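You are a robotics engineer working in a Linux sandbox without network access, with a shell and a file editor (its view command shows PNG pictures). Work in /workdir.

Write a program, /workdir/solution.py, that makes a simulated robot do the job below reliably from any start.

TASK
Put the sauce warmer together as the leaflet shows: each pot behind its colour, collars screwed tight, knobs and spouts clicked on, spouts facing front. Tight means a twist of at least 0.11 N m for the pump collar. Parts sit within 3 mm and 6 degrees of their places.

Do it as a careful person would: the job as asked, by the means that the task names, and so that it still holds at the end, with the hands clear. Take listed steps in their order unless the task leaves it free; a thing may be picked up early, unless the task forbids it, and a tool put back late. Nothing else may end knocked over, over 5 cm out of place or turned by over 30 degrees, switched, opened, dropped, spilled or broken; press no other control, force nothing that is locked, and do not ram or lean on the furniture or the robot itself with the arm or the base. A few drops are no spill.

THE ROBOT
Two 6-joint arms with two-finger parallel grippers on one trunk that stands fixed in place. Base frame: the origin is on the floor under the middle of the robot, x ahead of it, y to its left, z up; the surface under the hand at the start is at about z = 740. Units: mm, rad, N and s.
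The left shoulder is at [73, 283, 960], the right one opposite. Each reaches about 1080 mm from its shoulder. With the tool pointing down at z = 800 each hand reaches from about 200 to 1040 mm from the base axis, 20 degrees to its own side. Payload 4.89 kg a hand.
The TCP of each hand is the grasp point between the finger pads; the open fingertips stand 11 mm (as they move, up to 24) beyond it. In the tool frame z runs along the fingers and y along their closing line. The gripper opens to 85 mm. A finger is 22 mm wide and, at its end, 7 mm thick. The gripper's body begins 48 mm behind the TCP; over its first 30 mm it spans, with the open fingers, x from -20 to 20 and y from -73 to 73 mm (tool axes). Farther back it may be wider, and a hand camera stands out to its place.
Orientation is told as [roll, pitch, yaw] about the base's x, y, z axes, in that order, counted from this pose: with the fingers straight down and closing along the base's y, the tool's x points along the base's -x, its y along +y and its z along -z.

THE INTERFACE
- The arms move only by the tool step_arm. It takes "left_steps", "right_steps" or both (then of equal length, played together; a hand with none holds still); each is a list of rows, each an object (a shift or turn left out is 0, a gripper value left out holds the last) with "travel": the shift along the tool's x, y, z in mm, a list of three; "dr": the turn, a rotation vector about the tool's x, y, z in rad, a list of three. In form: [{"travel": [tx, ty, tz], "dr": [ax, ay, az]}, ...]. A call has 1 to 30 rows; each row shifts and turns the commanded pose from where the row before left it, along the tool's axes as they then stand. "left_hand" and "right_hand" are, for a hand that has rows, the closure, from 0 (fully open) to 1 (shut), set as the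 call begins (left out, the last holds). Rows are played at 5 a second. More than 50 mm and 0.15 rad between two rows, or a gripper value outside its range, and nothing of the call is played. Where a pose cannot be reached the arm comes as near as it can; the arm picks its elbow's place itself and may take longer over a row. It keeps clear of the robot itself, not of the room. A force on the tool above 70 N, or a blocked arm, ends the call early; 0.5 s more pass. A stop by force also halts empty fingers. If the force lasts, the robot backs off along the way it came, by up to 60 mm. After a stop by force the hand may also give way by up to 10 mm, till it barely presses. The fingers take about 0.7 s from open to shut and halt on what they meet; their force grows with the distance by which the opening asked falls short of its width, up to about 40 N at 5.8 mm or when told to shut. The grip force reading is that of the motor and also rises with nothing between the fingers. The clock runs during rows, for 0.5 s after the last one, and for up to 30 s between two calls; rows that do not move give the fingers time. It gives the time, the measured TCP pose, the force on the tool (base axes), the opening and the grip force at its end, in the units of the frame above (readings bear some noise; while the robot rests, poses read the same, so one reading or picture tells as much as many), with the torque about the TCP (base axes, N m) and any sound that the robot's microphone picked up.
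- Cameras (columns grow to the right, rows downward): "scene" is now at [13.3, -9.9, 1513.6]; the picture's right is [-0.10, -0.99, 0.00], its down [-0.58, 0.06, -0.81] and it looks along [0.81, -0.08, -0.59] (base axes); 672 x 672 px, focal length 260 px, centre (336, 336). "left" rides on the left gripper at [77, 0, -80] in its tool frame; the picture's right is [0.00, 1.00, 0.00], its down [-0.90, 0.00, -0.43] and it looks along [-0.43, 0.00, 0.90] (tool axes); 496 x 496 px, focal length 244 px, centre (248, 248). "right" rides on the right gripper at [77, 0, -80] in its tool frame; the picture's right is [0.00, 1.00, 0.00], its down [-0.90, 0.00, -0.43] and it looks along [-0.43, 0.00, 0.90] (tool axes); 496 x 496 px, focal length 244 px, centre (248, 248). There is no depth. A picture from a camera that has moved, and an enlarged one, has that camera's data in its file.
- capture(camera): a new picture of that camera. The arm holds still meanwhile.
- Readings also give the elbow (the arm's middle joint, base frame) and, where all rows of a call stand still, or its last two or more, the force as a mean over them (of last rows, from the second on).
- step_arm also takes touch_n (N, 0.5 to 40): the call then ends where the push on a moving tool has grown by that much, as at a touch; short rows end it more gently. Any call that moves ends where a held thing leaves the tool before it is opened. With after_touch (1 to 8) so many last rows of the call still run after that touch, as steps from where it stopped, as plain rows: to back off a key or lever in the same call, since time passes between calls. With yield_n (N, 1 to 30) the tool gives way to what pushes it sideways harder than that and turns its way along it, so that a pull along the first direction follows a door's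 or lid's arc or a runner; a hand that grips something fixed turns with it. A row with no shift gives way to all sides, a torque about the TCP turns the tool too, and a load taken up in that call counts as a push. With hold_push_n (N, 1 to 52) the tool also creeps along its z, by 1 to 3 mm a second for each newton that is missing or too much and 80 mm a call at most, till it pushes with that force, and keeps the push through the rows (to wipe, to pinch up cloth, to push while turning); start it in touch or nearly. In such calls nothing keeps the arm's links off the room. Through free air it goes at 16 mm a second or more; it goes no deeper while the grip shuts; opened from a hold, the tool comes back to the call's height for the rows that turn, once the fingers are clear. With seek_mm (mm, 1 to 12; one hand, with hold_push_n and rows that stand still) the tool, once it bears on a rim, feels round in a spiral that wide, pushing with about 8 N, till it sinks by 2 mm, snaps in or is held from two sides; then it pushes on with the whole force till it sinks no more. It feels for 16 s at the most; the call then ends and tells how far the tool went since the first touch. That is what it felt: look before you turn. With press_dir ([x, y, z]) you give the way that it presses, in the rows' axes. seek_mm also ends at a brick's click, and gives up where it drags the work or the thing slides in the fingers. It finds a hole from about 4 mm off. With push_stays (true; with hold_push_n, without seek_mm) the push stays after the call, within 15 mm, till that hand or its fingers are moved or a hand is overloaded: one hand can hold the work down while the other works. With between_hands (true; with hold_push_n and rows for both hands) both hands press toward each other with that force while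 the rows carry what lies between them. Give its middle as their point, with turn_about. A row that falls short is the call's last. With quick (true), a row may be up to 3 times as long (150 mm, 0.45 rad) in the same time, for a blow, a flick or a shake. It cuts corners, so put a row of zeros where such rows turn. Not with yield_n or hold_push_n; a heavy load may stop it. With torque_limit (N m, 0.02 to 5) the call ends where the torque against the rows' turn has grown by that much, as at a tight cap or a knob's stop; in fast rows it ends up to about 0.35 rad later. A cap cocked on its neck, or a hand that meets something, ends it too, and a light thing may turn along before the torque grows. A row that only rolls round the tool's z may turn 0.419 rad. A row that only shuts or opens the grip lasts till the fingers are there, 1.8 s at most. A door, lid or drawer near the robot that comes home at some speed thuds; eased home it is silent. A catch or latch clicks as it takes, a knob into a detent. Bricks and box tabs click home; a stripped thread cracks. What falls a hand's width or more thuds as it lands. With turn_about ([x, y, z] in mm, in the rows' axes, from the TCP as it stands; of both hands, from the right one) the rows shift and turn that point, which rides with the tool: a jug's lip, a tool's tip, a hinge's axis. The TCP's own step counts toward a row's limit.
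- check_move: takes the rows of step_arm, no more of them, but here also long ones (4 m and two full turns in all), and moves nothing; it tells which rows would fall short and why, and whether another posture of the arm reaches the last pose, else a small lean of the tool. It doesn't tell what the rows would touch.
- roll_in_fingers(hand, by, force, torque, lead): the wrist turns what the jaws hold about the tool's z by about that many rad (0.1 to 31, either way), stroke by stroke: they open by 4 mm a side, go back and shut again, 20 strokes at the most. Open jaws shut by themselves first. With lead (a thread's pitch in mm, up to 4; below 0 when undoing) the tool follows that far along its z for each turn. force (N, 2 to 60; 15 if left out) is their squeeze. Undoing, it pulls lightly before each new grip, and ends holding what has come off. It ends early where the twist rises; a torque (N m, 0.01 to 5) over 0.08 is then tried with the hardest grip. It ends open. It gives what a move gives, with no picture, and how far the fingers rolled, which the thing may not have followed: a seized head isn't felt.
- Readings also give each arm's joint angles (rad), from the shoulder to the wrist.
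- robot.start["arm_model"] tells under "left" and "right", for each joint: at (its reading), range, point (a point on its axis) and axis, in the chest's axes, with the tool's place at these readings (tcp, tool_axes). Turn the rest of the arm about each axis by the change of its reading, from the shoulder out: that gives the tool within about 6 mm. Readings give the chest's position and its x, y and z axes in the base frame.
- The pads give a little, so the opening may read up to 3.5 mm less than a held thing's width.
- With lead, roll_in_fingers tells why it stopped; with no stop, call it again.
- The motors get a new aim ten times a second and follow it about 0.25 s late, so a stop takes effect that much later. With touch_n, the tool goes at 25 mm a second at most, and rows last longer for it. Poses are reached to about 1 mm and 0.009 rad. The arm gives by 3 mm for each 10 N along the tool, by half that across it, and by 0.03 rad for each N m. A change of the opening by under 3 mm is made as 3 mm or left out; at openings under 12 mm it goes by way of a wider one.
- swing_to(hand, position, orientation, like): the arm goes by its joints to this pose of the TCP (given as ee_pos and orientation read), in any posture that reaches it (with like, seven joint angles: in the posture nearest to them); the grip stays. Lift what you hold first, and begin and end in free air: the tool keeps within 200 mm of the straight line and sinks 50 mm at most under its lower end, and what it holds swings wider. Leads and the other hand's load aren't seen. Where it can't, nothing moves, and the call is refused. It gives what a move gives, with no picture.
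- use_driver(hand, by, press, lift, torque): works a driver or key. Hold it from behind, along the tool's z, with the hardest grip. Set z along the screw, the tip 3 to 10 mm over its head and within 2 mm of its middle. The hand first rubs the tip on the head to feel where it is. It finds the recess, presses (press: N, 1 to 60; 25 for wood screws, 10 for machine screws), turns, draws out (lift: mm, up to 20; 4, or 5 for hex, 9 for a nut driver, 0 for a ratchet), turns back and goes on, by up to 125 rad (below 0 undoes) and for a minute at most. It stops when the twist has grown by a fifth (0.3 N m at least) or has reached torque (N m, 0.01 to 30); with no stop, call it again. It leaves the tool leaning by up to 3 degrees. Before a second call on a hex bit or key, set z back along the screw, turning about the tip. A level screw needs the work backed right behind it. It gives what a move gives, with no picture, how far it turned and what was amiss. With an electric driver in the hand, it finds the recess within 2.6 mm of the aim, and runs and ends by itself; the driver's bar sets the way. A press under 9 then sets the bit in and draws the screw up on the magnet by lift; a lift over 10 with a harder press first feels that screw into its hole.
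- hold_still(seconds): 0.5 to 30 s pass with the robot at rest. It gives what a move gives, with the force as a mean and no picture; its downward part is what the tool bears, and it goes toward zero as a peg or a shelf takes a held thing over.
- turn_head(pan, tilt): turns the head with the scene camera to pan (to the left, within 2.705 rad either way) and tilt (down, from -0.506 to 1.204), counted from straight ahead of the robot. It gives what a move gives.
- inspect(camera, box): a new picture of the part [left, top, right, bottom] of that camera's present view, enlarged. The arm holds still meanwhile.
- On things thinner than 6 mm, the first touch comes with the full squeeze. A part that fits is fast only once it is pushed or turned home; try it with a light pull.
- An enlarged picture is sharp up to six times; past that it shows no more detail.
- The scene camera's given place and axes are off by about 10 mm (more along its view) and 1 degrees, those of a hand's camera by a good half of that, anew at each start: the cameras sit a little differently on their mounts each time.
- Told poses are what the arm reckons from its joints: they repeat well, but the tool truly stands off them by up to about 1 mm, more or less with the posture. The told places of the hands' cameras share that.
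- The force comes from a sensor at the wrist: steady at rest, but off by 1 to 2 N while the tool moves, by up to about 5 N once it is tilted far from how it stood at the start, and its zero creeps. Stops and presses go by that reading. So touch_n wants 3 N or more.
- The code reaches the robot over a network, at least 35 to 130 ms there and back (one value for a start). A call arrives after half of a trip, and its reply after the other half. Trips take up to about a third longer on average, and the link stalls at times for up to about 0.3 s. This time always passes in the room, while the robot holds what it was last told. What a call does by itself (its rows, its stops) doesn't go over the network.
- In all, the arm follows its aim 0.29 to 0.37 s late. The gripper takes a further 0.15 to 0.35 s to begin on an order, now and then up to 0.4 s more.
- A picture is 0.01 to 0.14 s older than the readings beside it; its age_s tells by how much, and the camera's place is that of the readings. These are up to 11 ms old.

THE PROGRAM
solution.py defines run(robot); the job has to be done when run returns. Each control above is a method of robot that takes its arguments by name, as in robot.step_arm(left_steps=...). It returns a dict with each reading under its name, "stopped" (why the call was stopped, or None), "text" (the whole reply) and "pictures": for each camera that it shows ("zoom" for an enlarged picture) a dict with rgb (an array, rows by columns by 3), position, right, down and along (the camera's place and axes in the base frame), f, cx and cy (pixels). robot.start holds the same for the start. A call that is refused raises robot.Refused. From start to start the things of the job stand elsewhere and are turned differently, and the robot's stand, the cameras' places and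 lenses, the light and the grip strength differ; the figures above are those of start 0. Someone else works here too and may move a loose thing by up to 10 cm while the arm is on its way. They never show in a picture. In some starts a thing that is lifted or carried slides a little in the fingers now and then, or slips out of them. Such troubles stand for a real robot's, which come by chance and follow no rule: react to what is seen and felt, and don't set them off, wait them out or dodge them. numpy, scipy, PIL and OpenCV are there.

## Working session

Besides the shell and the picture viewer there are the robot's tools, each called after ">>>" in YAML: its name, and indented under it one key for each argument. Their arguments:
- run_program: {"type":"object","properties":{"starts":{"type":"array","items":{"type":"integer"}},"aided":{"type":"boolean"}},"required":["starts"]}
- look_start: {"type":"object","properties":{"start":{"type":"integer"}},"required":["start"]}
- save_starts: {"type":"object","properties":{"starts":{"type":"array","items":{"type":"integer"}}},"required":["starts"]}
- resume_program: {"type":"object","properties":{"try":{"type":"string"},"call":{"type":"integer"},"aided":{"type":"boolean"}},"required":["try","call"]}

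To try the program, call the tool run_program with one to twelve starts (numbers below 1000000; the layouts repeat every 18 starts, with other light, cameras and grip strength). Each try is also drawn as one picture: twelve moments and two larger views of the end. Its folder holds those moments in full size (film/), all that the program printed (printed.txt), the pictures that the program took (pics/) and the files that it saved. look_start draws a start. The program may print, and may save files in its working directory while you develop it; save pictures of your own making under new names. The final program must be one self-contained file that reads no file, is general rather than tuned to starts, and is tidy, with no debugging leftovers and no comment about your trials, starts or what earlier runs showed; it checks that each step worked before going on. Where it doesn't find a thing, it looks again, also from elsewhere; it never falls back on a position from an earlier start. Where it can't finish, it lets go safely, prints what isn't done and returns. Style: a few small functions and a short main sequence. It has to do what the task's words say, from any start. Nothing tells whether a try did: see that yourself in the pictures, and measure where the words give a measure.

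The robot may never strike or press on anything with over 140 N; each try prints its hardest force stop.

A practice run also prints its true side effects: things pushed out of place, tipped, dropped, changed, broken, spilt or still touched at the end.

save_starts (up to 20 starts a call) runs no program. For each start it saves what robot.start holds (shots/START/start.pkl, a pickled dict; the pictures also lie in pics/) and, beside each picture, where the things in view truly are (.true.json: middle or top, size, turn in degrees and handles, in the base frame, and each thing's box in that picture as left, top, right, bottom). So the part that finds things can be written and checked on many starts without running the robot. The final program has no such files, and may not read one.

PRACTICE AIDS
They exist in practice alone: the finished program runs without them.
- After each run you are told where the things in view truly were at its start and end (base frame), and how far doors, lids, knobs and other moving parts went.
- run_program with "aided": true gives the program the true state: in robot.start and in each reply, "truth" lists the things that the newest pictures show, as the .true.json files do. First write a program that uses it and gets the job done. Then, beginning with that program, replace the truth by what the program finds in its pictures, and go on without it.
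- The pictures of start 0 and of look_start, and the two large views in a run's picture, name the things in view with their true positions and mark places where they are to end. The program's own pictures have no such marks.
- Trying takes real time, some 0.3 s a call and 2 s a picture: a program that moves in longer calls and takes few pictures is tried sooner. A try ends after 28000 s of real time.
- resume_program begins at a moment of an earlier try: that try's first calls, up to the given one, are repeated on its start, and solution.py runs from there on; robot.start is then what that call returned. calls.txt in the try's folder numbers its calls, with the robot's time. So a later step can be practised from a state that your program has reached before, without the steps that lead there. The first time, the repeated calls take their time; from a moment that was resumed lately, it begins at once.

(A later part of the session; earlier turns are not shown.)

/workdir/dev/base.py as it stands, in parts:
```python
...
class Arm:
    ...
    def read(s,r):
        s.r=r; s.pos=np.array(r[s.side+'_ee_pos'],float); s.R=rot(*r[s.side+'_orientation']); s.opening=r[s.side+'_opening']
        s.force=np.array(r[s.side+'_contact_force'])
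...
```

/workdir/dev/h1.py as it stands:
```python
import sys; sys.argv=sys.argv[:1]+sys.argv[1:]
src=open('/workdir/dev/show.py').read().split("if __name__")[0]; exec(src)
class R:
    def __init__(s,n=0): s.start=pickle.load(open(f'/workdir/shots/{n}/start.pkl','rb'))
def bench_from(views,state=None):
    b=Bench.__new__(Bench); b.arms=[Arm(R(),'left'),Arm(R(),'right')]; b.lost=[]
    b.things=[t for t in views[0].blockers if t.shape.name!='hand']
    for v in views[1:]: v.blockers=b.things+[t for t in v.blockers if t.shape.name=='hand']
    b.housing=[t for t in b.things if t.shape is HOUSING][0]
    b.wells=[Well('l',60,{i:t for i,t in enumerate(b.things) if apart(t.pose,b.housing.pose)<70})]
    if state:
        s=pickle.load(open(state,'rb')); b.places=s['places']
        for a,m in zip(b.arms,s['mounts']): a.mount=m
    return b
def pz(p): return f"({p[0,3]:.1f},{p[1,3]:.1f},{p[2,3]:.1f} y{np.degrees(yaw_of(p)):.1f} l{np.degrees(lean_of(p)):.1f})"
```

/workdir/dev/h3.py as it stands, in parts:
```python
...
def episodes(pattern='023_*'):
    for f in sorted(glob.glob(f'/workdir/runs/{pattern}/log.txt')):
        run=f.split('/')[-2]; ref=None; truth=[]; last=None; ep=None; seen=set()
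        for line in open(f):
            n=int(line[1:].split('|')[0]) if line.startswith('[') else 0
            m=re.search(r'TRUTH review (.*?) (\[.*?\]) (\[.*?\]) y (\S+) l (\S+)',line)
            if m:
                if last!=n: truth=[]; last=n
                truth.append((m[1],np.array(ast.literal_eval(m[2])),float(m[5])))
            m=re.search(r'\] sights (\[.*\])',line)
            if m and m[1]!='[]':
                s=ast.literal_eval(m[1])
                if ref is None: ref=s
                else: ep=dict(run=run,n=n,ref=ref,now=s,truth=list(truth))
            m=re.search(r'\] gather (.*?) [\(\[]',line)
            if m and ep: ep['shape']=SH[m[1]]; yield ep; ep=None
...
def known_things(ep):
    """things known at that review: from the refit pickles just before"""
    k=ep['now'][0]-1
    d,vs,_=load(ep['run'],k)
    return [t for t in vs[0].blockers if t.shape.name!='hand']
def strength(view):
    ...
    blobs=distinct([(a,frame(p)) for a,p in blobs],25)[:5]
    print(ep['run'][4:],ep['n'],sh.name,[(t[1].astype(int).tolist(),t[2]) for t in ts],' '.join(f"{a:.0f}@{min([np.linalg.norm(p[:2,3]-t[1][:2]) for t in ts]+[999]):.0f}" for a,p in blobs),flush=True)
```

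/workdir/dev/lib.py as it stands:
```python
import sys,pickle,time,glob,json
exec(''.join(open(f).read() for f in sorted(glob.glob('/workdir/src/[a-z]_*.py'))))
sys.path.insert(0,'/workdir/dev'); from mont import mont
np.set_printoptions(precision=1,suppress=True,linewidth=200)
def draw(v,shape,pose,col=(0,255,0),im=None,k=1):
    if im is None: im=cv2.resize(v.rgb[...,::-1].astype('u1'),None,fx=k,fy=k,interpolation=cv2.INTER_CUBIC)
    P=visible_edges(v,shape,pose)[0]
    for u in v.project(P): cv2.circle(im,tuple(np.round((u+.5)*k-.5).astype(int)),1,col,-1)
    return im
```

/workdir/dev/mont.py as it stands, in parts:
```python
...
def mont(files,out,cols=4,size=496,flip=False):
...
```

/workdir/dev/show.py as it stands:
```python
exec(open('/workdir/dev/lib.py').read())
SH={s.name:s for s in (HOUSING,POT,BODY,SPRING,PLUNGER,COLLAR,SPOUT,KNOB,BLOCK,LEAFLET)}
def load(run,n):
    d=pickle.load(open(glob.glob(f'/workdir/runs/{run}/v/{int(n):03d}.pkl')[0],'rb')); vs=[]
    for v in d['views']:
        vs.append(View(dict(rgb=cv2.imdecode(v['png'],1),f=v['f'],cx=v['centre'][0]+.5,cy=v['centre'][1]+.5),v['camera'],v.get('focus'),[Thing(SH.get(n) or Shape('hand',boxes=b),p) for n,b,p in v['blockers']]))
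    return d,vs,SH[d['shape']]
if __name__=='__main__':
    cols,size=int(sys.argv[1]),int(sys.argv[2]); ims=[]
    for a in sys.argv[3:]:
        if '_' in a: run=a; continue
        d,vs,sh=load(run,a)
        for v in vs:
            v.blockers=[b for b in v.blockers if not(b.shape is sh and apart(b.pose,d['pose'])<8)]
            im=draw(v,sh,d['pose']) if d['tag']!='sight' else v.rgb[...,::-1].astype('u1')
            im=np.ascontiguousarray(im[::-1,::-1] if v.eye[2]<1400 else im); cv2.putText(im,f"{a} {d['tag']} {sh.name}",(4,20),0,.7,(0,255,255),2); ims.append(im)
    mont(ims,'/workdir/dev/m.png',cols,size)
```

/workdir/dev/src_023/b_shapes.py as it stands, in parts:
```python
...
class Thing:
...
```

```bash
cd /workdir; python3 - <<'EOF'
s=open('dev/h3.py').read()
s=s.replace("if m and m[1]!='[]':","if m and m[1].count(',')==7:")
s=s.replace("""    k=ep['now'][0]-1
    d,vs,_=load(ep['run'],k)
    return [t for t in vs[0].blockers if t.shape.name!='hand']""","""    k=ep['now'][0]-1
    d,vs,sh=load(ep['run'],k)
    return [t for t in vs[0].blockers if t.shape.name!='hand']+[Thing(sh,d['pose'])]""")
s=s.replace("""f"{a:.0f}@{min([np.linalg.norm(p[:2,3]-t[1][:2]) for t in ts]+[999]):.0f}" for a,p in blobs""","""f"{a:.0f}@{e:.0f}"+(str(p[:2,3].astype(int)) if e>40 else '') for a,p in blobs for e in [min([np.linalg.norm(p[:2,3]-t[1][:2]) for t in ts]+[999])]""")
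open('dev/h3.py','w').write(s)
EOF
OMP_NUM_THREADS=1 python3 dev/h3.py
```

```text
start27 101 pot [([891, -11, 802], 0.0)] 596@207[1011 -179] 584@779[494 658]
start27 329 pot [([891, -11, 802], 0.0)] 742@790[510 681] 599@207[1011 -179]
start27 557 pot [([891, -11, 802], 0.0)] 595@207[1011 -179] 134@751[437 588] 5@893[640 845]
start27 787 pot [([891, -11, 802], 0.0)] 597@207[1011 -179] 117@751[436 586]
start27 1015 pot [([891, -11, 802], 0.0)] 598@207[1011 -179] 75@749[431 580]
start28 82 pot [([917, -211, 790], 0.0)] 926@58[ 971 -228] 423@38 365@102[ 997 -273] 219@77[ 993 -206] 124@65[ 856 -186]
start28 188 pump body [([897, 482, 801], 0.0)] 526@72[955 523] 319@696[ 989 -207] 47@17 29@155[1049  512] 1@330[651 703]
start28 261 pump body [([972, -421, 801], 0.0)] 670@999[515 699] 321@214[ 989 -207] 119@109[1069 -471] 104@993[990 571] 15@76[1027 -473]
start28 719 spout [([745, 515, 748], 105.0)] 1467@15 325@763[ 989 -207] 219@999[1079 -498] 108@253[991 571] 69@196[808 329]
start28 850 spout [([778, -283, 770], 90.0)] 571@25 327@225[ 989 -208] 264@122[ 759 -162] 225@371[1079 -498] 137@47[ 786 -236]
start29 76 pot [([852, -70, 790], 0.0)] 937@38
start29 163 pump body [([927, 418, 778], 76.0)] 2659@20 823@33 220@147[1049  498] 3@517[617 831]
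start29 229 pump body [([829, -116, 777], 76.0)] 2966@16 655@64[ 868 -166] 223@653[1049  498] 1@971[617 831]
start29 333 pump body [([946, -284, 801], 0.0)] 223@789[1049  498] 104@999[439 603] 42@53[ 998 -279] 1@56[ 992 -316]
start29 381 pump body [([946, -281, 801], 0.0)] 222@786[1049  498] 94@999[437 601] 83@59[1004 -277]
start29 479 spring [([752, -210, 773], 90.0)] 632@334[1066 -322] 505@920[504 676] 417@17 220@768[1049  498] 91@328[1070 -287]
start29 813 spout [([770, 449, 784], 28.0)] 638@826[1066 -321] 388@53[818 468] 223@284[1049  498] 90@796[1070 -287] 72@58[800 399]
start29 858 spout [([775, 449, 785], 1.0)] 635@824[1066 -322] 225@46[817 467] 221@279[1049  498] 89@794[1070 -287] 63@55[799 399]
start29 919 spout [([765, 145, 878], 0.0), ([665, -214, 748], 105.0)] 1371@25 633@416[1066 -322] 230@576[470 640] 225@454[1049  498] 92@412[1070 -287]
start30 90 pot [([918, 349, 790], 0.0)] 1493@88[998 384] 1187@100[997 409] 153@567[1029 -207] 81@69[852 327] 60@531[451 602]
start30 129 pot [([925, 262, 790], 0.0)] 1686@59[982 272] 217@580[458 607] 152@481[1029 -207]
start30 244 spring [([697, 38, 750], 90.0)] 627@5 152@413[1029 -207] 110@614[996 573] 8@413[ 792 -363] 2@835[676 873]
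start30 490 spring [([697, 38, 750], 90.0)] 625@5 348@691[556 714] 152@413[1029 -207] 109@614[996 573] 9@415[ 795 -365]
start30 721 spring [([697, 38, 750], 90.0)] 621@5 154@413[1029 -207] 145@613[444 596] 111@614[996 573] 8@416[ 795 -366]
start31 149 pump body [([887, -336, 778], 76.0)] 2261@18 1048@754[1069  395] 205@587[969 245] 184@999[443 624] 8@63[ 893 -272]
start31 215 pump body [([863, 246, 801], 0.0)] 1067@68[925 272] 1052@255[1069  395] 255@565[453 634]
start31 345 plunger [([952, -300, 749], 95.0)] 1049@706[1069  395] 955@18 415@999[474 652] 235@31 204@546[969 245]
start31 411 plunger [([952, -300, 749], 95.0)] 1053@706[1069  395] 962@18 416@999[474 652] 233@31 207@546[969 245]
start31 443 plunger [([952, -300, 749], 95.0)] 1050@706[1069  395] 964@18 416@999[474 652] 235@31 202@546[969 245]
start32 168 spring [([868, 317, 750], 90.0)] 1372@12 400@32 124@227[779 525] 85@531[432 621] 4@158[971 198]
start32 255 spring [([757, -193, 750], 90.0)] 1071@14 393@903[469 663] 124@719[779 525] 4@446[971 198]
start32 384 plunger [([748, -327, 794], 26.0)] 347@33 122@853[779 525] 54@565[786 236] 3@571[971 198]
start32 700 spout [([737, 286, 787], 30.0)] 177@43[776 302] 123@243[779 525] 59@605[ 763 -318] 54@70[786 236] 4@452[419 608]
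start33 182 spring [([736, 115, 750], 90.0)] 1153@13 591@16 202@593[450 634]
start33 577 spout [([818, 474, 775], 79.0), ([851, 247, 878], 0.0)] 669@388[497 693] 371@19 62@54[847 428] 50@316[859 -68] 46@369[ 852 -121]
start34 199 pump body [([914, -273, 801], 0.0)] 238@201[1022 -104] 168@89[ 985 -326] 104@840[1125  539] 45@130[1007 -362] 40@152[1050 -339]
start34 364 draining block [] 242@999[1022 -104] 107@999[1125  539] 43@999[552 779] 3@999[497 708] 2@999[409 618]
start34 567 draining block [] 256@999[443 657] 239@999[1022 -104] 107@999[1124  539] 64@999[836 340] 1@999[ 756 -170]
start34 657 draining block [] 342@999[510 723] 238@999[1022 -104] 111@999[1124  539] 65@999[836 340] 59@999[ 767 -184]
start34 808 draining block [] 299@999[729  74] 238@999[1022 -104] 105@999[1125  539] 64@999[836 340] 59@999[ 767 -184]
start34 997 spout [([814, 148, 878], 0.0), ([679, -204, 748], 105.0)] 1370@12 370@33 299@646[501 714] 241@327[1022 -104] 104@500[1124  539]
```

```bash
cd /workdir; awk '/> install plunger/{f=1} /> install collar/{f=0} f' runs/023_start28/log.txt | grep "refit pump body" | cut -c1-80; awk '/> install spring/{f=1} /> install plunger/{f=0} f' runs/023_start28/log.txt | grep "refit pump body" | cut -c1-80; cat dev/x_data2.py
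```

```text
[357|673]   refit pump body 144 (878.7,79.5,758.4 y-0.9 l0.1) moved [-0.41 -0.51
[378|712]   refit pump body 149 (873.8,-38.8,758.2 y-1.9 l0.0) moved [-0.17  0.2
[318|590]   refit pump body 135 (879.1,80.0,757.7 y-0.9 l0.0) moved [ 0.24  0.13
[336|630]   refit pump body 139 (874.0,-39.0,758.1 y-1.9 l0.0) moved [0.44 0.09 
RNG = np.random.default_rng()
def pack(v): return dict(png=cv2.imencode('.png', v.rgb.astype('u1'))[1], f=v.f, centre=v.centre, camera=v.camera, blockers=[(b.shape.name, b.shape.boxes if b.shape.name == 'hand' else None, b.pose) for b in v.blockers])
def drop_one(bench, shape, well, n):
    part = min(bench.loose(shape), key=lambda t: -t.place[1] * well.y)
    if shape is BODY: see_nipple(bench, part)
    plan = plan_transfer(bench.arms, bench.things, part, part.pose, [])
    pick_up(bench, plan); arm = plan.arm
    high = RNG.random() < 0.55
    if high:
        way = route(arm, arm.carrying(upright(*bench.housing.place[:2], 900, yaw_of(part.pose))), bench.things)
        arm.go(*way[:int(RNG.integers(1, 5))])
    at = part.pose.copy(); w = arm.opening
    arm.move(arm.pose @ frame((RNG.uniform(-3, 3), RNG.uniform(-3, 3), -4)), stride=8, **{arm.name + '_hand': float(1 - (w + 8) / 85)})
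    arm.held = None; bench.things.remove(part); arm.move(raised(arm.pose, 40)); bench.park()
    bench.head.robot.capture(camera='scene'); scene = list(DBG['truth'])
    centre = np.r_[apply(at, shape.cloud).mean(0)[:2], TABLE]
    head = bench.head.look(region(centre, 165), bench.things, margin=0); wide = []
    for turn in (0.8, 0, -0.8):
        arm = bench.visit(centre, 320, turn, aim=0.1)
        wide.append(arm.look(region(centre, 140, 50), bench.things + [arm.fingers], margin=0))
        if not turn: bench.head.robot.capture(camera=arm.name); scene += list(DBG['truth'])
    known = [t.middle for t in bench.things if t.shape is shape] + DBG.setdefault('gone' + shape.name, [])
    ts = [t for t in scene if KEYS[shape.name] in t['name'] and all(np.hypot(*(np.array(t['centre']) - m)[:2]) > 22 for m in known)]
    if not ts: log('LOST', shape.name, pz(at)); return
    t = min(ts, key=lambda t: np.linalg.norm(t['centre'] - centre)); DBG['gone' + shape.name].append(np.array(t['centre']))
    log('FELL', shape.name, 'high' if high else 'low', pz(at), '->', t['centre'], t['foot_top_z'], 'y', t['yaw'], 'l', t['tilt'], 'dist', round(np.hypot(*(t['centre'] - centre)[:2])))
    close = []
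    if t['centre'][2] > 700:
        c = np.array(t['centre']) + RNG.normal(0, 4, 3); likely = Thing(shape, frame(c - shape.cloud.mean(0)))
        close = [bench.look(bench.visit(c, 230, turn), likely, margin=30) for turn in (-0.8, 0.8)]
    pickle.dump(dict(shape=shape.name, high=high, at=at, truth=t, scene=scene, centre=centre, things=[(x.shape.name, x.pose) for x in bench.things], views=[pack(v) for v in [wide[1], head] + close + wide[::2]]), open(f'fall_{n}.pkl', 'wb'))
    if shape in (POT, BODY, SPRING) and t['centre'][2] > 700:
        c = t['centre']
        if t['tilt'] < 5: bench.things.append(Thing(Shape('x', drums=[(0, 0, {POT: 45, BODY: 48}.get(shape, 10), 0, t['foot_top_z'][1] - TABLE)]), upright(c[0], c[1])))
        else: bench.things.append(Thing(Shape('x', drums=[(0, 0, {SPRING: 30}.get(shape, 65), 0, t['foot_top_z'][1] - TABLE)]), upright(c[0], c[1])))
def pack(v): return dict(png=cv2.imencode('.png', v.rgb.astype('u1'))[1], f=v.f, centre=v.centre, camera=v.camera, blockers=[(b.shape.name, b.shape.boxes if b.shape.name == 'hand' else None, b.pose) for b in v.blockers if b.shape.name != 'x'])
def _run(robot):
    bench = Bench(robot); persist(bench, survey); n = 0
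    for shape, well in product([PLUNGER, SPOUT, KNOB, COLLAR, SPRING, BODY, POT], bench.wells):
        if not bench.loose(shape) or (shape in (COLLAR, POT) and RNG.random() < 0.4): continue
        n += 1
        try: drop_one(bench, shape, well, n)
        except Exception as e:
            log('skip', shape.name, repr(e))
            for arm in bench.arms:
                arm.held = None; arm.release(54); arm.move(raised(arm.pose, 40))
    bench.park()
```

```bash
cd /workdir; cat > dev/h4.py <<'EOF'
exec(open('/workdir/dev/h1.py').read())
ims=[]
for run,n in (('023_start28',144),('023_start28',149),('023_start28',135),('023_start28',139)):
    v=load(run,n)[1][0]; ims.append(np.ascontiguousarray(v.rgb[::-1,::-1,::-1].astype('u1')))
mont(ims,'/workdir/dev/m.png',4,450)
EOF
python3 dev/h4.py
```

```text
(no output)
```

View /workdir/dev/m.png

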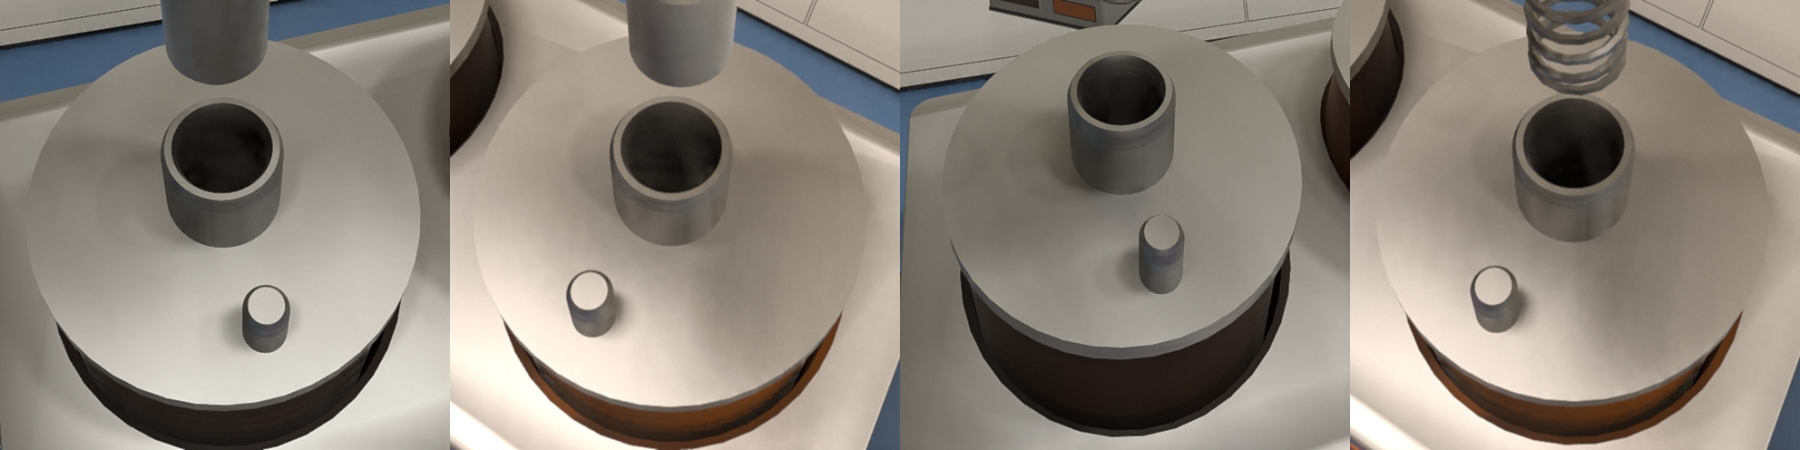

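```bash
cd /workdir; for f in runs/023_start{28,29,30,31,32,33,34}/log.txt; do awk -v f=$(basename $(dirname $f)) '/ sure /{s=$3" "$4} /  see_around/{l=$0; sub(/.*see_around/,"",l); sub(/moved \[[^]]*\]/,"",l); if (s+0>0.17) print substr(f,10), s, l}' $f; done | sort -k2 | cut -c1-130; echo; for f in runs/0{17,18,23}_*/log.txt; do awk '/refit collar/{l=$0} /stroke collar by -0.60/{t=1} /see_nipple/{if(t){sub(/.*collar/,"",l); sub(/moved \[[^]]*\]/,"",l); print l}; t=0}' $f; done | cut -c1-100 | head -30
```

```text
34 0.20 lacks  plunger 143 (809.0,379.9,748.0 y-106.7 l76.1)  q0.40  | T d(-20.2,11.5,-27.8) y-9 l0
31 0.22 lacks  plunger 138 (758.7,-261.9,749.1 y-107.1 l79.0)  q0.50  | T d(-206.1,-1.6,8.2) y72 l95
31 0.24 lacks  plunger 137 (788.7,-234.3,754.7 y-92.4 l86.6)  q0.41  | T d(-165.2,23.3,8.3) y72 l95
34 0.24 lacks  plunger 139 (809.4,388.2,750.2 y-100.3 l90.1)  q0.45  | T d(-15.1,17.3,-35.9) y-9 l0
34 0.24 lacks  plunger 142 (796.4,255.4,754.3 y87.8 l95.3)  q0.49  | T d(-19.2,-31.3,-35.6) y-9 l0
34 0.25 lacks  plunger 141 (810.7,381.5,744.8 y-107.8 l73.0)  q0.47  | T d(-19.4,14.0,-28.8) y-9 l0
29 0.26 lacks  spout 315 (790.1,442.7,742.7 y82.8 l50.8)  q0.49  | T d(3.0,-31.6,-31.6) y-5 l28
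33 0.26 noted  spring 78 (778.9,143.3,748.7 y124.4 l89.4)  q0.53  | T d(14.0,9.4,-0.9) y33 l90
32 0.27 noted  spring 100 (656.1,-20.2,749.0 y101.5 l90.3)  q0.53  | T d(-3.8,10.7,-0.2) y102 l90
32 0.28 lacks  spout 224 (770.6,234.0,767.7 y117.2 l148.6)  q0.48  | T d(28.6,-80.1,-33.9) y7 l30
31 0.28 noted  plunger 199 (788.5,-234.0,754.5 y-92.1 l86.7)  q0.49  | T d(-165.2,23.6,7.9) y72 l95
32 0.29 noted  spring 104 (688.7,-52.8,741.5 y177.8 l7.9)  q0.53  | T d(-1.6,1.6,0.8) y15 l0
33 0.29 noted  spring 86 (694.0,72.1,810.7 y-106.8 l170.3)  q0.56  | T d(-0.2,1.9,1.6) y-162 l180
32 0.30 noted  spring 69 (656.5,13.2,812.2 y-77.9 l168.7)  q0.57  | T d(0.4,1.4,3.3) y-57 l180
29 0.32 noted  spout 316 (802.0,449.1,772.5 y-7.0 l23.5)  q0.55  | T d(1.1,1.3,-2.8) y-5 l28
33 0.33 noted  spout 168 (833.4,469.5,739.6 y83.2 l46.4)  q0.60  | T d(-1.0,-29.4,-23.6) y-5 l79
28 0.33 noted  spout 253 (780.7,-227.6,748.4 y4.0 l21.6)  q0.51  | T d(2.9,-1.8,-2.7) y6 l15
32 0.33 noted  spring 96 (767.0,-230.6,748.8 y-74.2 l88.8)  q0.56  | T d(0.2,-4.5,-0.5) y-78 l90
31 0.34 noted  plunger 139 (751.2,-326.4,750.9 y87.9 l91.3)  q0.64  | T d(-199.3,16.0,1.0) y72 l95
34 0.35 noted  plunger 157 (753.4,-175.3,743.9 y-0.0 l0.1)  q0.61  | T d(0.3,0.7,0.4) y-11 l0
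29 0.36 noted  spring 215 (734.0,-221.1,772.4 y-105.3 l89.3)  q0.66  | T d(12.0,6.2,-0.2) y-151 l90
31 0.43 noted  plunger 179 (762.1,-229.4,748.4 y-97.2 l83.1)  q0.71  | T d(-195.0,28.7,4.4) y72 l95
34 0.43 noted  plunger 192 (753.4,-176.5,744.2 y0.1 l0.2)  q0.77  | T d(0.3,0.4,0.7) y1 l0
28 0.48 noted  spout 276 (786.2,-250.9,772.7 y45.5 l89.5)  q0.70  | T d(-0.5,1.5,-1.3) y127 l90
29 0.49 noted  pump body 76 (913.8,475.5,762.4 y-70.0 l75.5)  q0.81  | T d(0.5,0.0,-0.3) y114 l76
28 0.49 noted  spout 247 (776.8,-228.1,760.5 y51.5 l47.9)  q0.75  | T d(0.7,1.2,-1.6) y61 l48
32 0.52 noted  plunger 135 (751.1,-308.2,755.8 y-102.8 l25.9)  q0.69  | T d(-0.4,0.6,0.0) y-19 l26
29 0.53 noted  pump body 106 (816.0,-58.0,762.9 y-79.4 l76.4)  q0.82  | T d(0.6,0.3,0.2) y116 l76
31 0.53 noted  pump body 60 (899.3,-393.5,762.4 y103.1 l75.5)  q0.82  | T d(0.5,0.4,-0.4) y-89 l76
28 0.53 noted  pump body 83 (897.0,481.5,739.9 y3.3 l0.1)  q0.74  | T d(-0.0,-0.4,-0.1) y16 l0
32 0.53 noted  spout 225 (760.0,300.3,768.4 y7.6 l30.1)  q0.77  | T d(-0.5,1.2,-1.1) y7 l30
29 0.55 noted  spout 334 (800.4,451.3,763.7 y2.9 l0.4)  q0.86  | T d(0.0,0.9,-1.6) y3 l1
29 0.57 noted  pump body 80 (815.9,-58.0,762.9 y-72.5 l76.5)  q0.86  | T d(0.6,0.3,0.2) y116 l76
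29 0.58 noted  pump body 149 (946.5,-283.5,739.7 y2.2 l0.1)  q0.79  | T d(0.5,0.5,-0.3) y-49 l0
28 0.58 noted  spout 287 (774.5,-220.4,758.1 y62.3 l39.9)  q0.84  | T d(-0.1,1.1,-1.1) y67 l40
28 0.59 noted  pump body 119 (971.9,-420.8,739.9 y4.9 l0.1)  q0.80  | T d(-0.1,0.1,-0.1) y95 l0
29 0.59 noted  pump body 176 (946.3,-280.8,739.9 y3.8 l0.1)  q0.80  | T d(0.3,0.2,-0.1) y-49 l0
31 0.59 noted  pump body 65 (825.7,183.2,739.8 y3.9 l0.1)  q0.77  | T d(-0.4,0.1,-0.2) y168 l0
34 0.59 noted  spout 334 (754.4,-179.7,746.5 y-47.6 l15.6)  q0.82  | T d(1.3,0.3,-1.5) y-48 l16
29 0.59 noted  spout 356 (645.9,-188.0,753.4 y165.6 l104.9)  q0.87  | T d(1.0,1.5,0.3) y-13 l105
34 0.60 noted  pump body 78 (914.9,-272.0,740.2 y2.3 l0.0)  q0.81  | T d(0.9,1.0,0.2) y124 l0
28 0.60 noted  spout 238 (772.1,534.0,753.1 y-2.5 l104.8)  q0.86  | T d(0.6,1.6,-0.1) y176 l105
34 0.61 lacks  plunger 137 (817.9,329.8,743.3 y-0.1 l0.0)  q0.90  | T d(0.9,0.8,-0.2) y-9 l0
28 0.61 noted  spout 242 (713.6,77.6,753.2 y-3.9 l104.8)  q0.88  | T d(0.7,0.9,-0.1) y174 l105
28 0.61 noted  spout 292 (776.4,-224.3,746.4 y1.9 l15.2)  q0.85  | T d(0.8,-0.2,-1.3) y2 l15
34 0.61 noted  spout 329 (708.8,-217.5,754.0 y11.8 l104.7)  q0.87  | T d(0.9,-0.5,0.8) y-167 l105
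29 0.62 noted  pump body 110 (840.9,-133.2,739.9 y-3.7 l0.1)  q0.81  | T d(-0.1,-0.1,-0.1) y-72 l0
29 0.62 noted  spout 362 (745.4,-138.8,755.5 y-48.9 l30.6)  q0.89  | T d(0.9,-0.5,-0.7) y-50 l31
28 0.63 noted  spout 281 (703.3,47.9,754.0 y-170.6 l105.1)  q0.90  | T d(-0.5,-1.5,0.8) y8 l105
29 0.67 noted  collar 275 (702.4,233.0,739.1 y-50.5 l0.5)  q0.77  | T d(0.3,-0.0,-0.9) y22 l0
32 0.68 noted  collar 153 (711.0,25.7,740.0 y51.8 l0.5)  q0.78  | T d(-1.0,0.7,0.0) y20 l0
34 0.69 noted  collar 226 (706.3,182.6,739.1 y-155.4 l0.4)  q0.78  | T d(1.2,0.6,-0.9) y144 l0
32 0.73 noted  collar 184 (793.7,-190.0,740.4 y153.3 l0.4)  q0.81  | T d(-0.4,1.0,0.4) y2 l0
28 0.73 noted  pot 42 (916.4,-210.7,739.6 y1.0 l0.2)  q0.90  | T d(-0.5,0.2,-0.4) y-1 l0
34 0.75 noted  collar 275 (741.3,73.4,740.0 y-103.4 l0.5)  q0.84  | T d(1.3,0.5,-0.0) y-10 l0
29 0.82 noted  knob 375 (661.1,-73.7,739.8 y1.1 l0.2)  q0.97  | T d(0.1,0.3,-0.6) y-7 l0
30 0.88 noted  pot 68 (924.3,262.1,740.0 y-0.0 l0.1)  q0.99  | T d(-0.6,0.1,0.0) y-27 l0

 89 (882.3,241.0,868.3 y2.7 l0.0)  q0.88  | T d(0.3,1.0,0.3) y-14 l0
 111 (855.4,123.1,868.2 y-12.9 l0.0)  q0.88  | T d(0.4,1.1,0.2) y146 l0
 102 (858.8,207.5,868.8 y-3.7 l0.0)  q0.86  | T d(-0.2,0.5,0.8) y22 l0
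 123 (850.4,88.2,868.4 y10.8 l0.0)  q0.90  | T d(0.4,0.2,0.4) y24 l0
 81 (847.7,232.0,867.8 y11.5 l0.0)  q0.88  | T d(-1.3,1.0,-0.2) y-1 l0
 106 (872.5,112.3,868.0 y11.3 l0.0)  q0.86  | T d(-1.5,1.3,-0.0) y139 l0
 145 (812.8,132.5,868.2 y6.5 l0.0)  q0.86  | T d(-0.2,0.5,0.2) y-7 l0
 170 (826.8,12.6,868.4 y-8.2 l0.0)  q0.86  | T d(-0.2,-0.4,0.4) y8 l0
 141 (878.7,78.4,869.3 y-1.6 l0.0)  q0.90  | T d(-0.3,-0.6,1.3) y37 l0
 177 (874.0,-40.9,867.6 y-1.2 l0.0)  q0.91  | T d(-1.0,0.1,-0.4) y-15 l0
 120 (856.7,45.0,868.6 y4.4 l0.0)  q0.90  | T d(0.7,0.0,0.6) y-146 l0
 156 (867.6,-74.6,869.3 y-10.3 l0.0)  q0.88  | T d(-0.4,0.3,1.3) y102 l0
 112 (822.6,111.2,869.5 y-1.9 l0.0)  q0.81  | T d(-0.4,-0.8,1.5) y-134 l0
 138 (817.6,-9.1,869.0 y-2.5 l0.0)  q0.92  | T d(-0.4,-1.1,1.0) y88 l0
 104 (808.3,186.2,868.7 y-12.1 l0.0)  q0.83  | T d(-0.7,-0.8,0.7) y-8 l0
 126 (815.6,65.6,868.4 y4.6 l0.0)  q0.97  | T d(-0.4,-0.4,0.4) y-2 l0
 191 (878.9,78.5,868.3 y14.6 l0.0)  q0.86  | T d(-0.1,0.5,0.3) y69 l0
 217 (872.6,-38.7,868.2 y-1.8 l0.0)  q0.91  | T d(-0.3,0.3,0.2) y-17 l0
 261 (823.6,159.1,868.5 y12.5 l0.0)  q0.81  | T d(-0.4,0.1,0.5) y-79 l0
 290 (846.2,41.5,868.1 y-48.9 l0.0)  q0.92  | T d(0.2,0.5,0.1) y36 l0
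 170 (844.3,36.6,868.3 y45.2 l0.0)  q0.90  | T d(-0.7,1.6,0.3) y27 l0
 199 (847.0,-85.5,868.4 y105.7 l0.0)  q0.85  | T d(-1.0,0.5,0.4) y-32 l0
 117 (908.2,233.6,868.2 y2.9 l0.0)  q0.86  | T d(0.2,0.6,0.2) y-83 l0
 143 (882.2,117.4,867.9 y-12.4 l0.0)  q0.92  | T d(0.2,0.4,-0.1) y154 l0
 251 (873.0,148.8,868.2 y-150.3 l0.0)  q0.88  | T d(0.0,0.8,0.2) y165 l0
 300 (873.0,29.9,868.0 y-105.2 l0.0)  q0.90  | T d(1.0,0.9,0.0) y4 l0
```

```bash
cd /workdir; python3 dev/show.py 6 330 023_start33 78 86 023_start32 100 104 69 96 023_start29 215 >/dev/null 2>&1; cat dev/falls.py; grep -h "see_around spring" runs/023_start3[23]/log.txt runs/023_start29/log.txt | cut -c1-150
```

```text
exec(open('/workdir/dev/show.py').read().split("if __name__")[0])
def unpack(v): return View(dict(rgb=cv2.imdecode(v['png'],1),f=v['f'],cx=v['centre'][0]+.5,cy=v['centre'][1]+.5),v['camera'],v.get('focus'),[Thing(SH.get(n) or Shape('hand',boxes=b),p) for n,b,p in v['blockers']])
def falls():
    for f in sorted(glob.glob('/workdir/runs/*/fall_*.pkl'), key=lambda f:(f.split('/')[-2],int(f.split('_')[-1][:-4]))):
        d=pickle.load(open(f,'rb'))
        if d['truth']['centre'][2]<700: continue
        d['name']=f.split('/')[-2].replace('_start','s')+'/'+f.split('_')[-1][:-4]; d['views']=[unpack(v) for v in d['views']]; d['shape']=SH[d['shape']]
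        d['things']=[Thing(SH[n],p) for n,p in d['things'] if n in SH]; d['c']=np.array(d['truth']['centre'])
        yield d
def centre_of(shape,pose): return apply(pose,(-25.5 if shape is SPOUT else 0,0,shape.cloud[:,2].max()/2))
if __name__=='__main__':
    ims=[]
    for d in falls():
        if d['name'] not in sys.argv[3:] and len(sys.argv)>3: continue
        for k in map(int,sys.argv[1].split(',')):
            v=d['views'][k]; im=np.ascontiguousarray(v.rgb[...,::-1].astype('u1')); cv2.circle(im,tuple(v.project(d['c']).astype(int)),4,(0,255,0),1)
            im=np.ascontiguousarray(im[::-1,::-1] if v.eye[2]<1400 else im); cv2.putText(im,d['name'],(4,20),0,.7,(0,255,255),2); ims.append(im)
    mont(ims,'/workdir/dev/m.png',int(sys.argv[2].split('x')[0]),int(sys.argv[2].split('x')[1]))
[178|341]   see_around spring 64 (878.6,304.2,746.2 y0.1 l74.4) moved [-16.89   7.31  -3.24] q0.33  | T d(-12.9,10.8,5.5) y135 l90
[203|439]   see_around spring 69 (656.5,13.2,812.2 y-77.9 l168.7) moved [ 0.59  8.93 72.2 ] q0.57  | T d(0.4,1.4,3.3) y-57 l180
[265|564]   see_around spring 96 (767.0,-230.6,748.8 y-74.2 l88.8) moved [ 1.7  -1.08 -0.62] q0.56  | T d(0.2,-4.5,-0.5) y-78 l90
[287|642]   see_around spring 100 (656.1,-20.2,749.0 y101.5 l90.3) moved [  7.44 -58.64  -0.43] q0.53  | T d(-3.8,10.7,-0.2) y102 l90
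[309|718]   see_around spring 104 (688.7,-52.8,741.5 y177.8 l7.9) moved [-6.03  1.93  1.48] q0.53  | T d(-1.6,1.6,0.8) y15 l0
[192|350]   see_around spring 69 (782.8,1.4,743.0 y-137.0 l23.7) moved [-13.31  14.41 -52.56] q0.14  | T d(33.0,-111.8,24.7) y33 l90
[198|389]   see_around spring 70 (852.7,-21.5,792.5 y135.1 l118.5) moved [ 28.61   3.51 -15.11] q0.11  | T d(86.3,-138.2,25.9) y33 l90
[204|429]   see_around spring 71 (819.8,130.1,826.9 y-108.8 l75.7) moved [51.89  1.25 80.85] q0.26  | T d(72.3,-16.4,85.5) y33 l90
[214|480]   see_around spring 73 (831.1,-26.5,747.7 y103.9 l17.2) moved [ -3.06  -4.03 -53.89] q0.19  | T d(91.6,-131.9,30.7) y33 l90
[220|521]   see_around spring 74 (751.6,6.4,806.4 y19.0 l153.7) moved [-17.23  24.39  60.34] q0.17  | T d(29.2,-115.7,25.4) y33 l90
[227|569]   see_around spring 75 (834.6,-25.6,801.6 y42.2 l145.5) moved [-37.24  -3.08  12.9 ] q0.18  | T d(99.1,-121.0,23.1) y33 l90
[238|630]   see_around spring 77 (843.2,349.1,742.9 y-99.5 l55.5) moved [ 31.49 -37.38 -52.7 ] q0.16  | T d(88.3,255.4,12.5) y33 l90
[244|669]   see_around spring 78 (778.9,143.3,748.7 y124.4 l89.4) moved [12.63  8.78 -0.69] q0.53  | T d(14.0,9.4,-0.9) y33 l90
[285|791]   see_around spring 86 (694.0,72.1,810.7 y-106.8 l170.3) moved [-6.29  5.1  70.72] q0.56  | T d(-0.2,1.9,1.6) y-162 l180
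[489|924]   see_around spring 215 (734.0,-221.1,772.4 y-105.3 l89.3) moved [13.94  6.93 -1.03] q0.66  | T d(12.0,6.2,-0.2) y-151 l90
```

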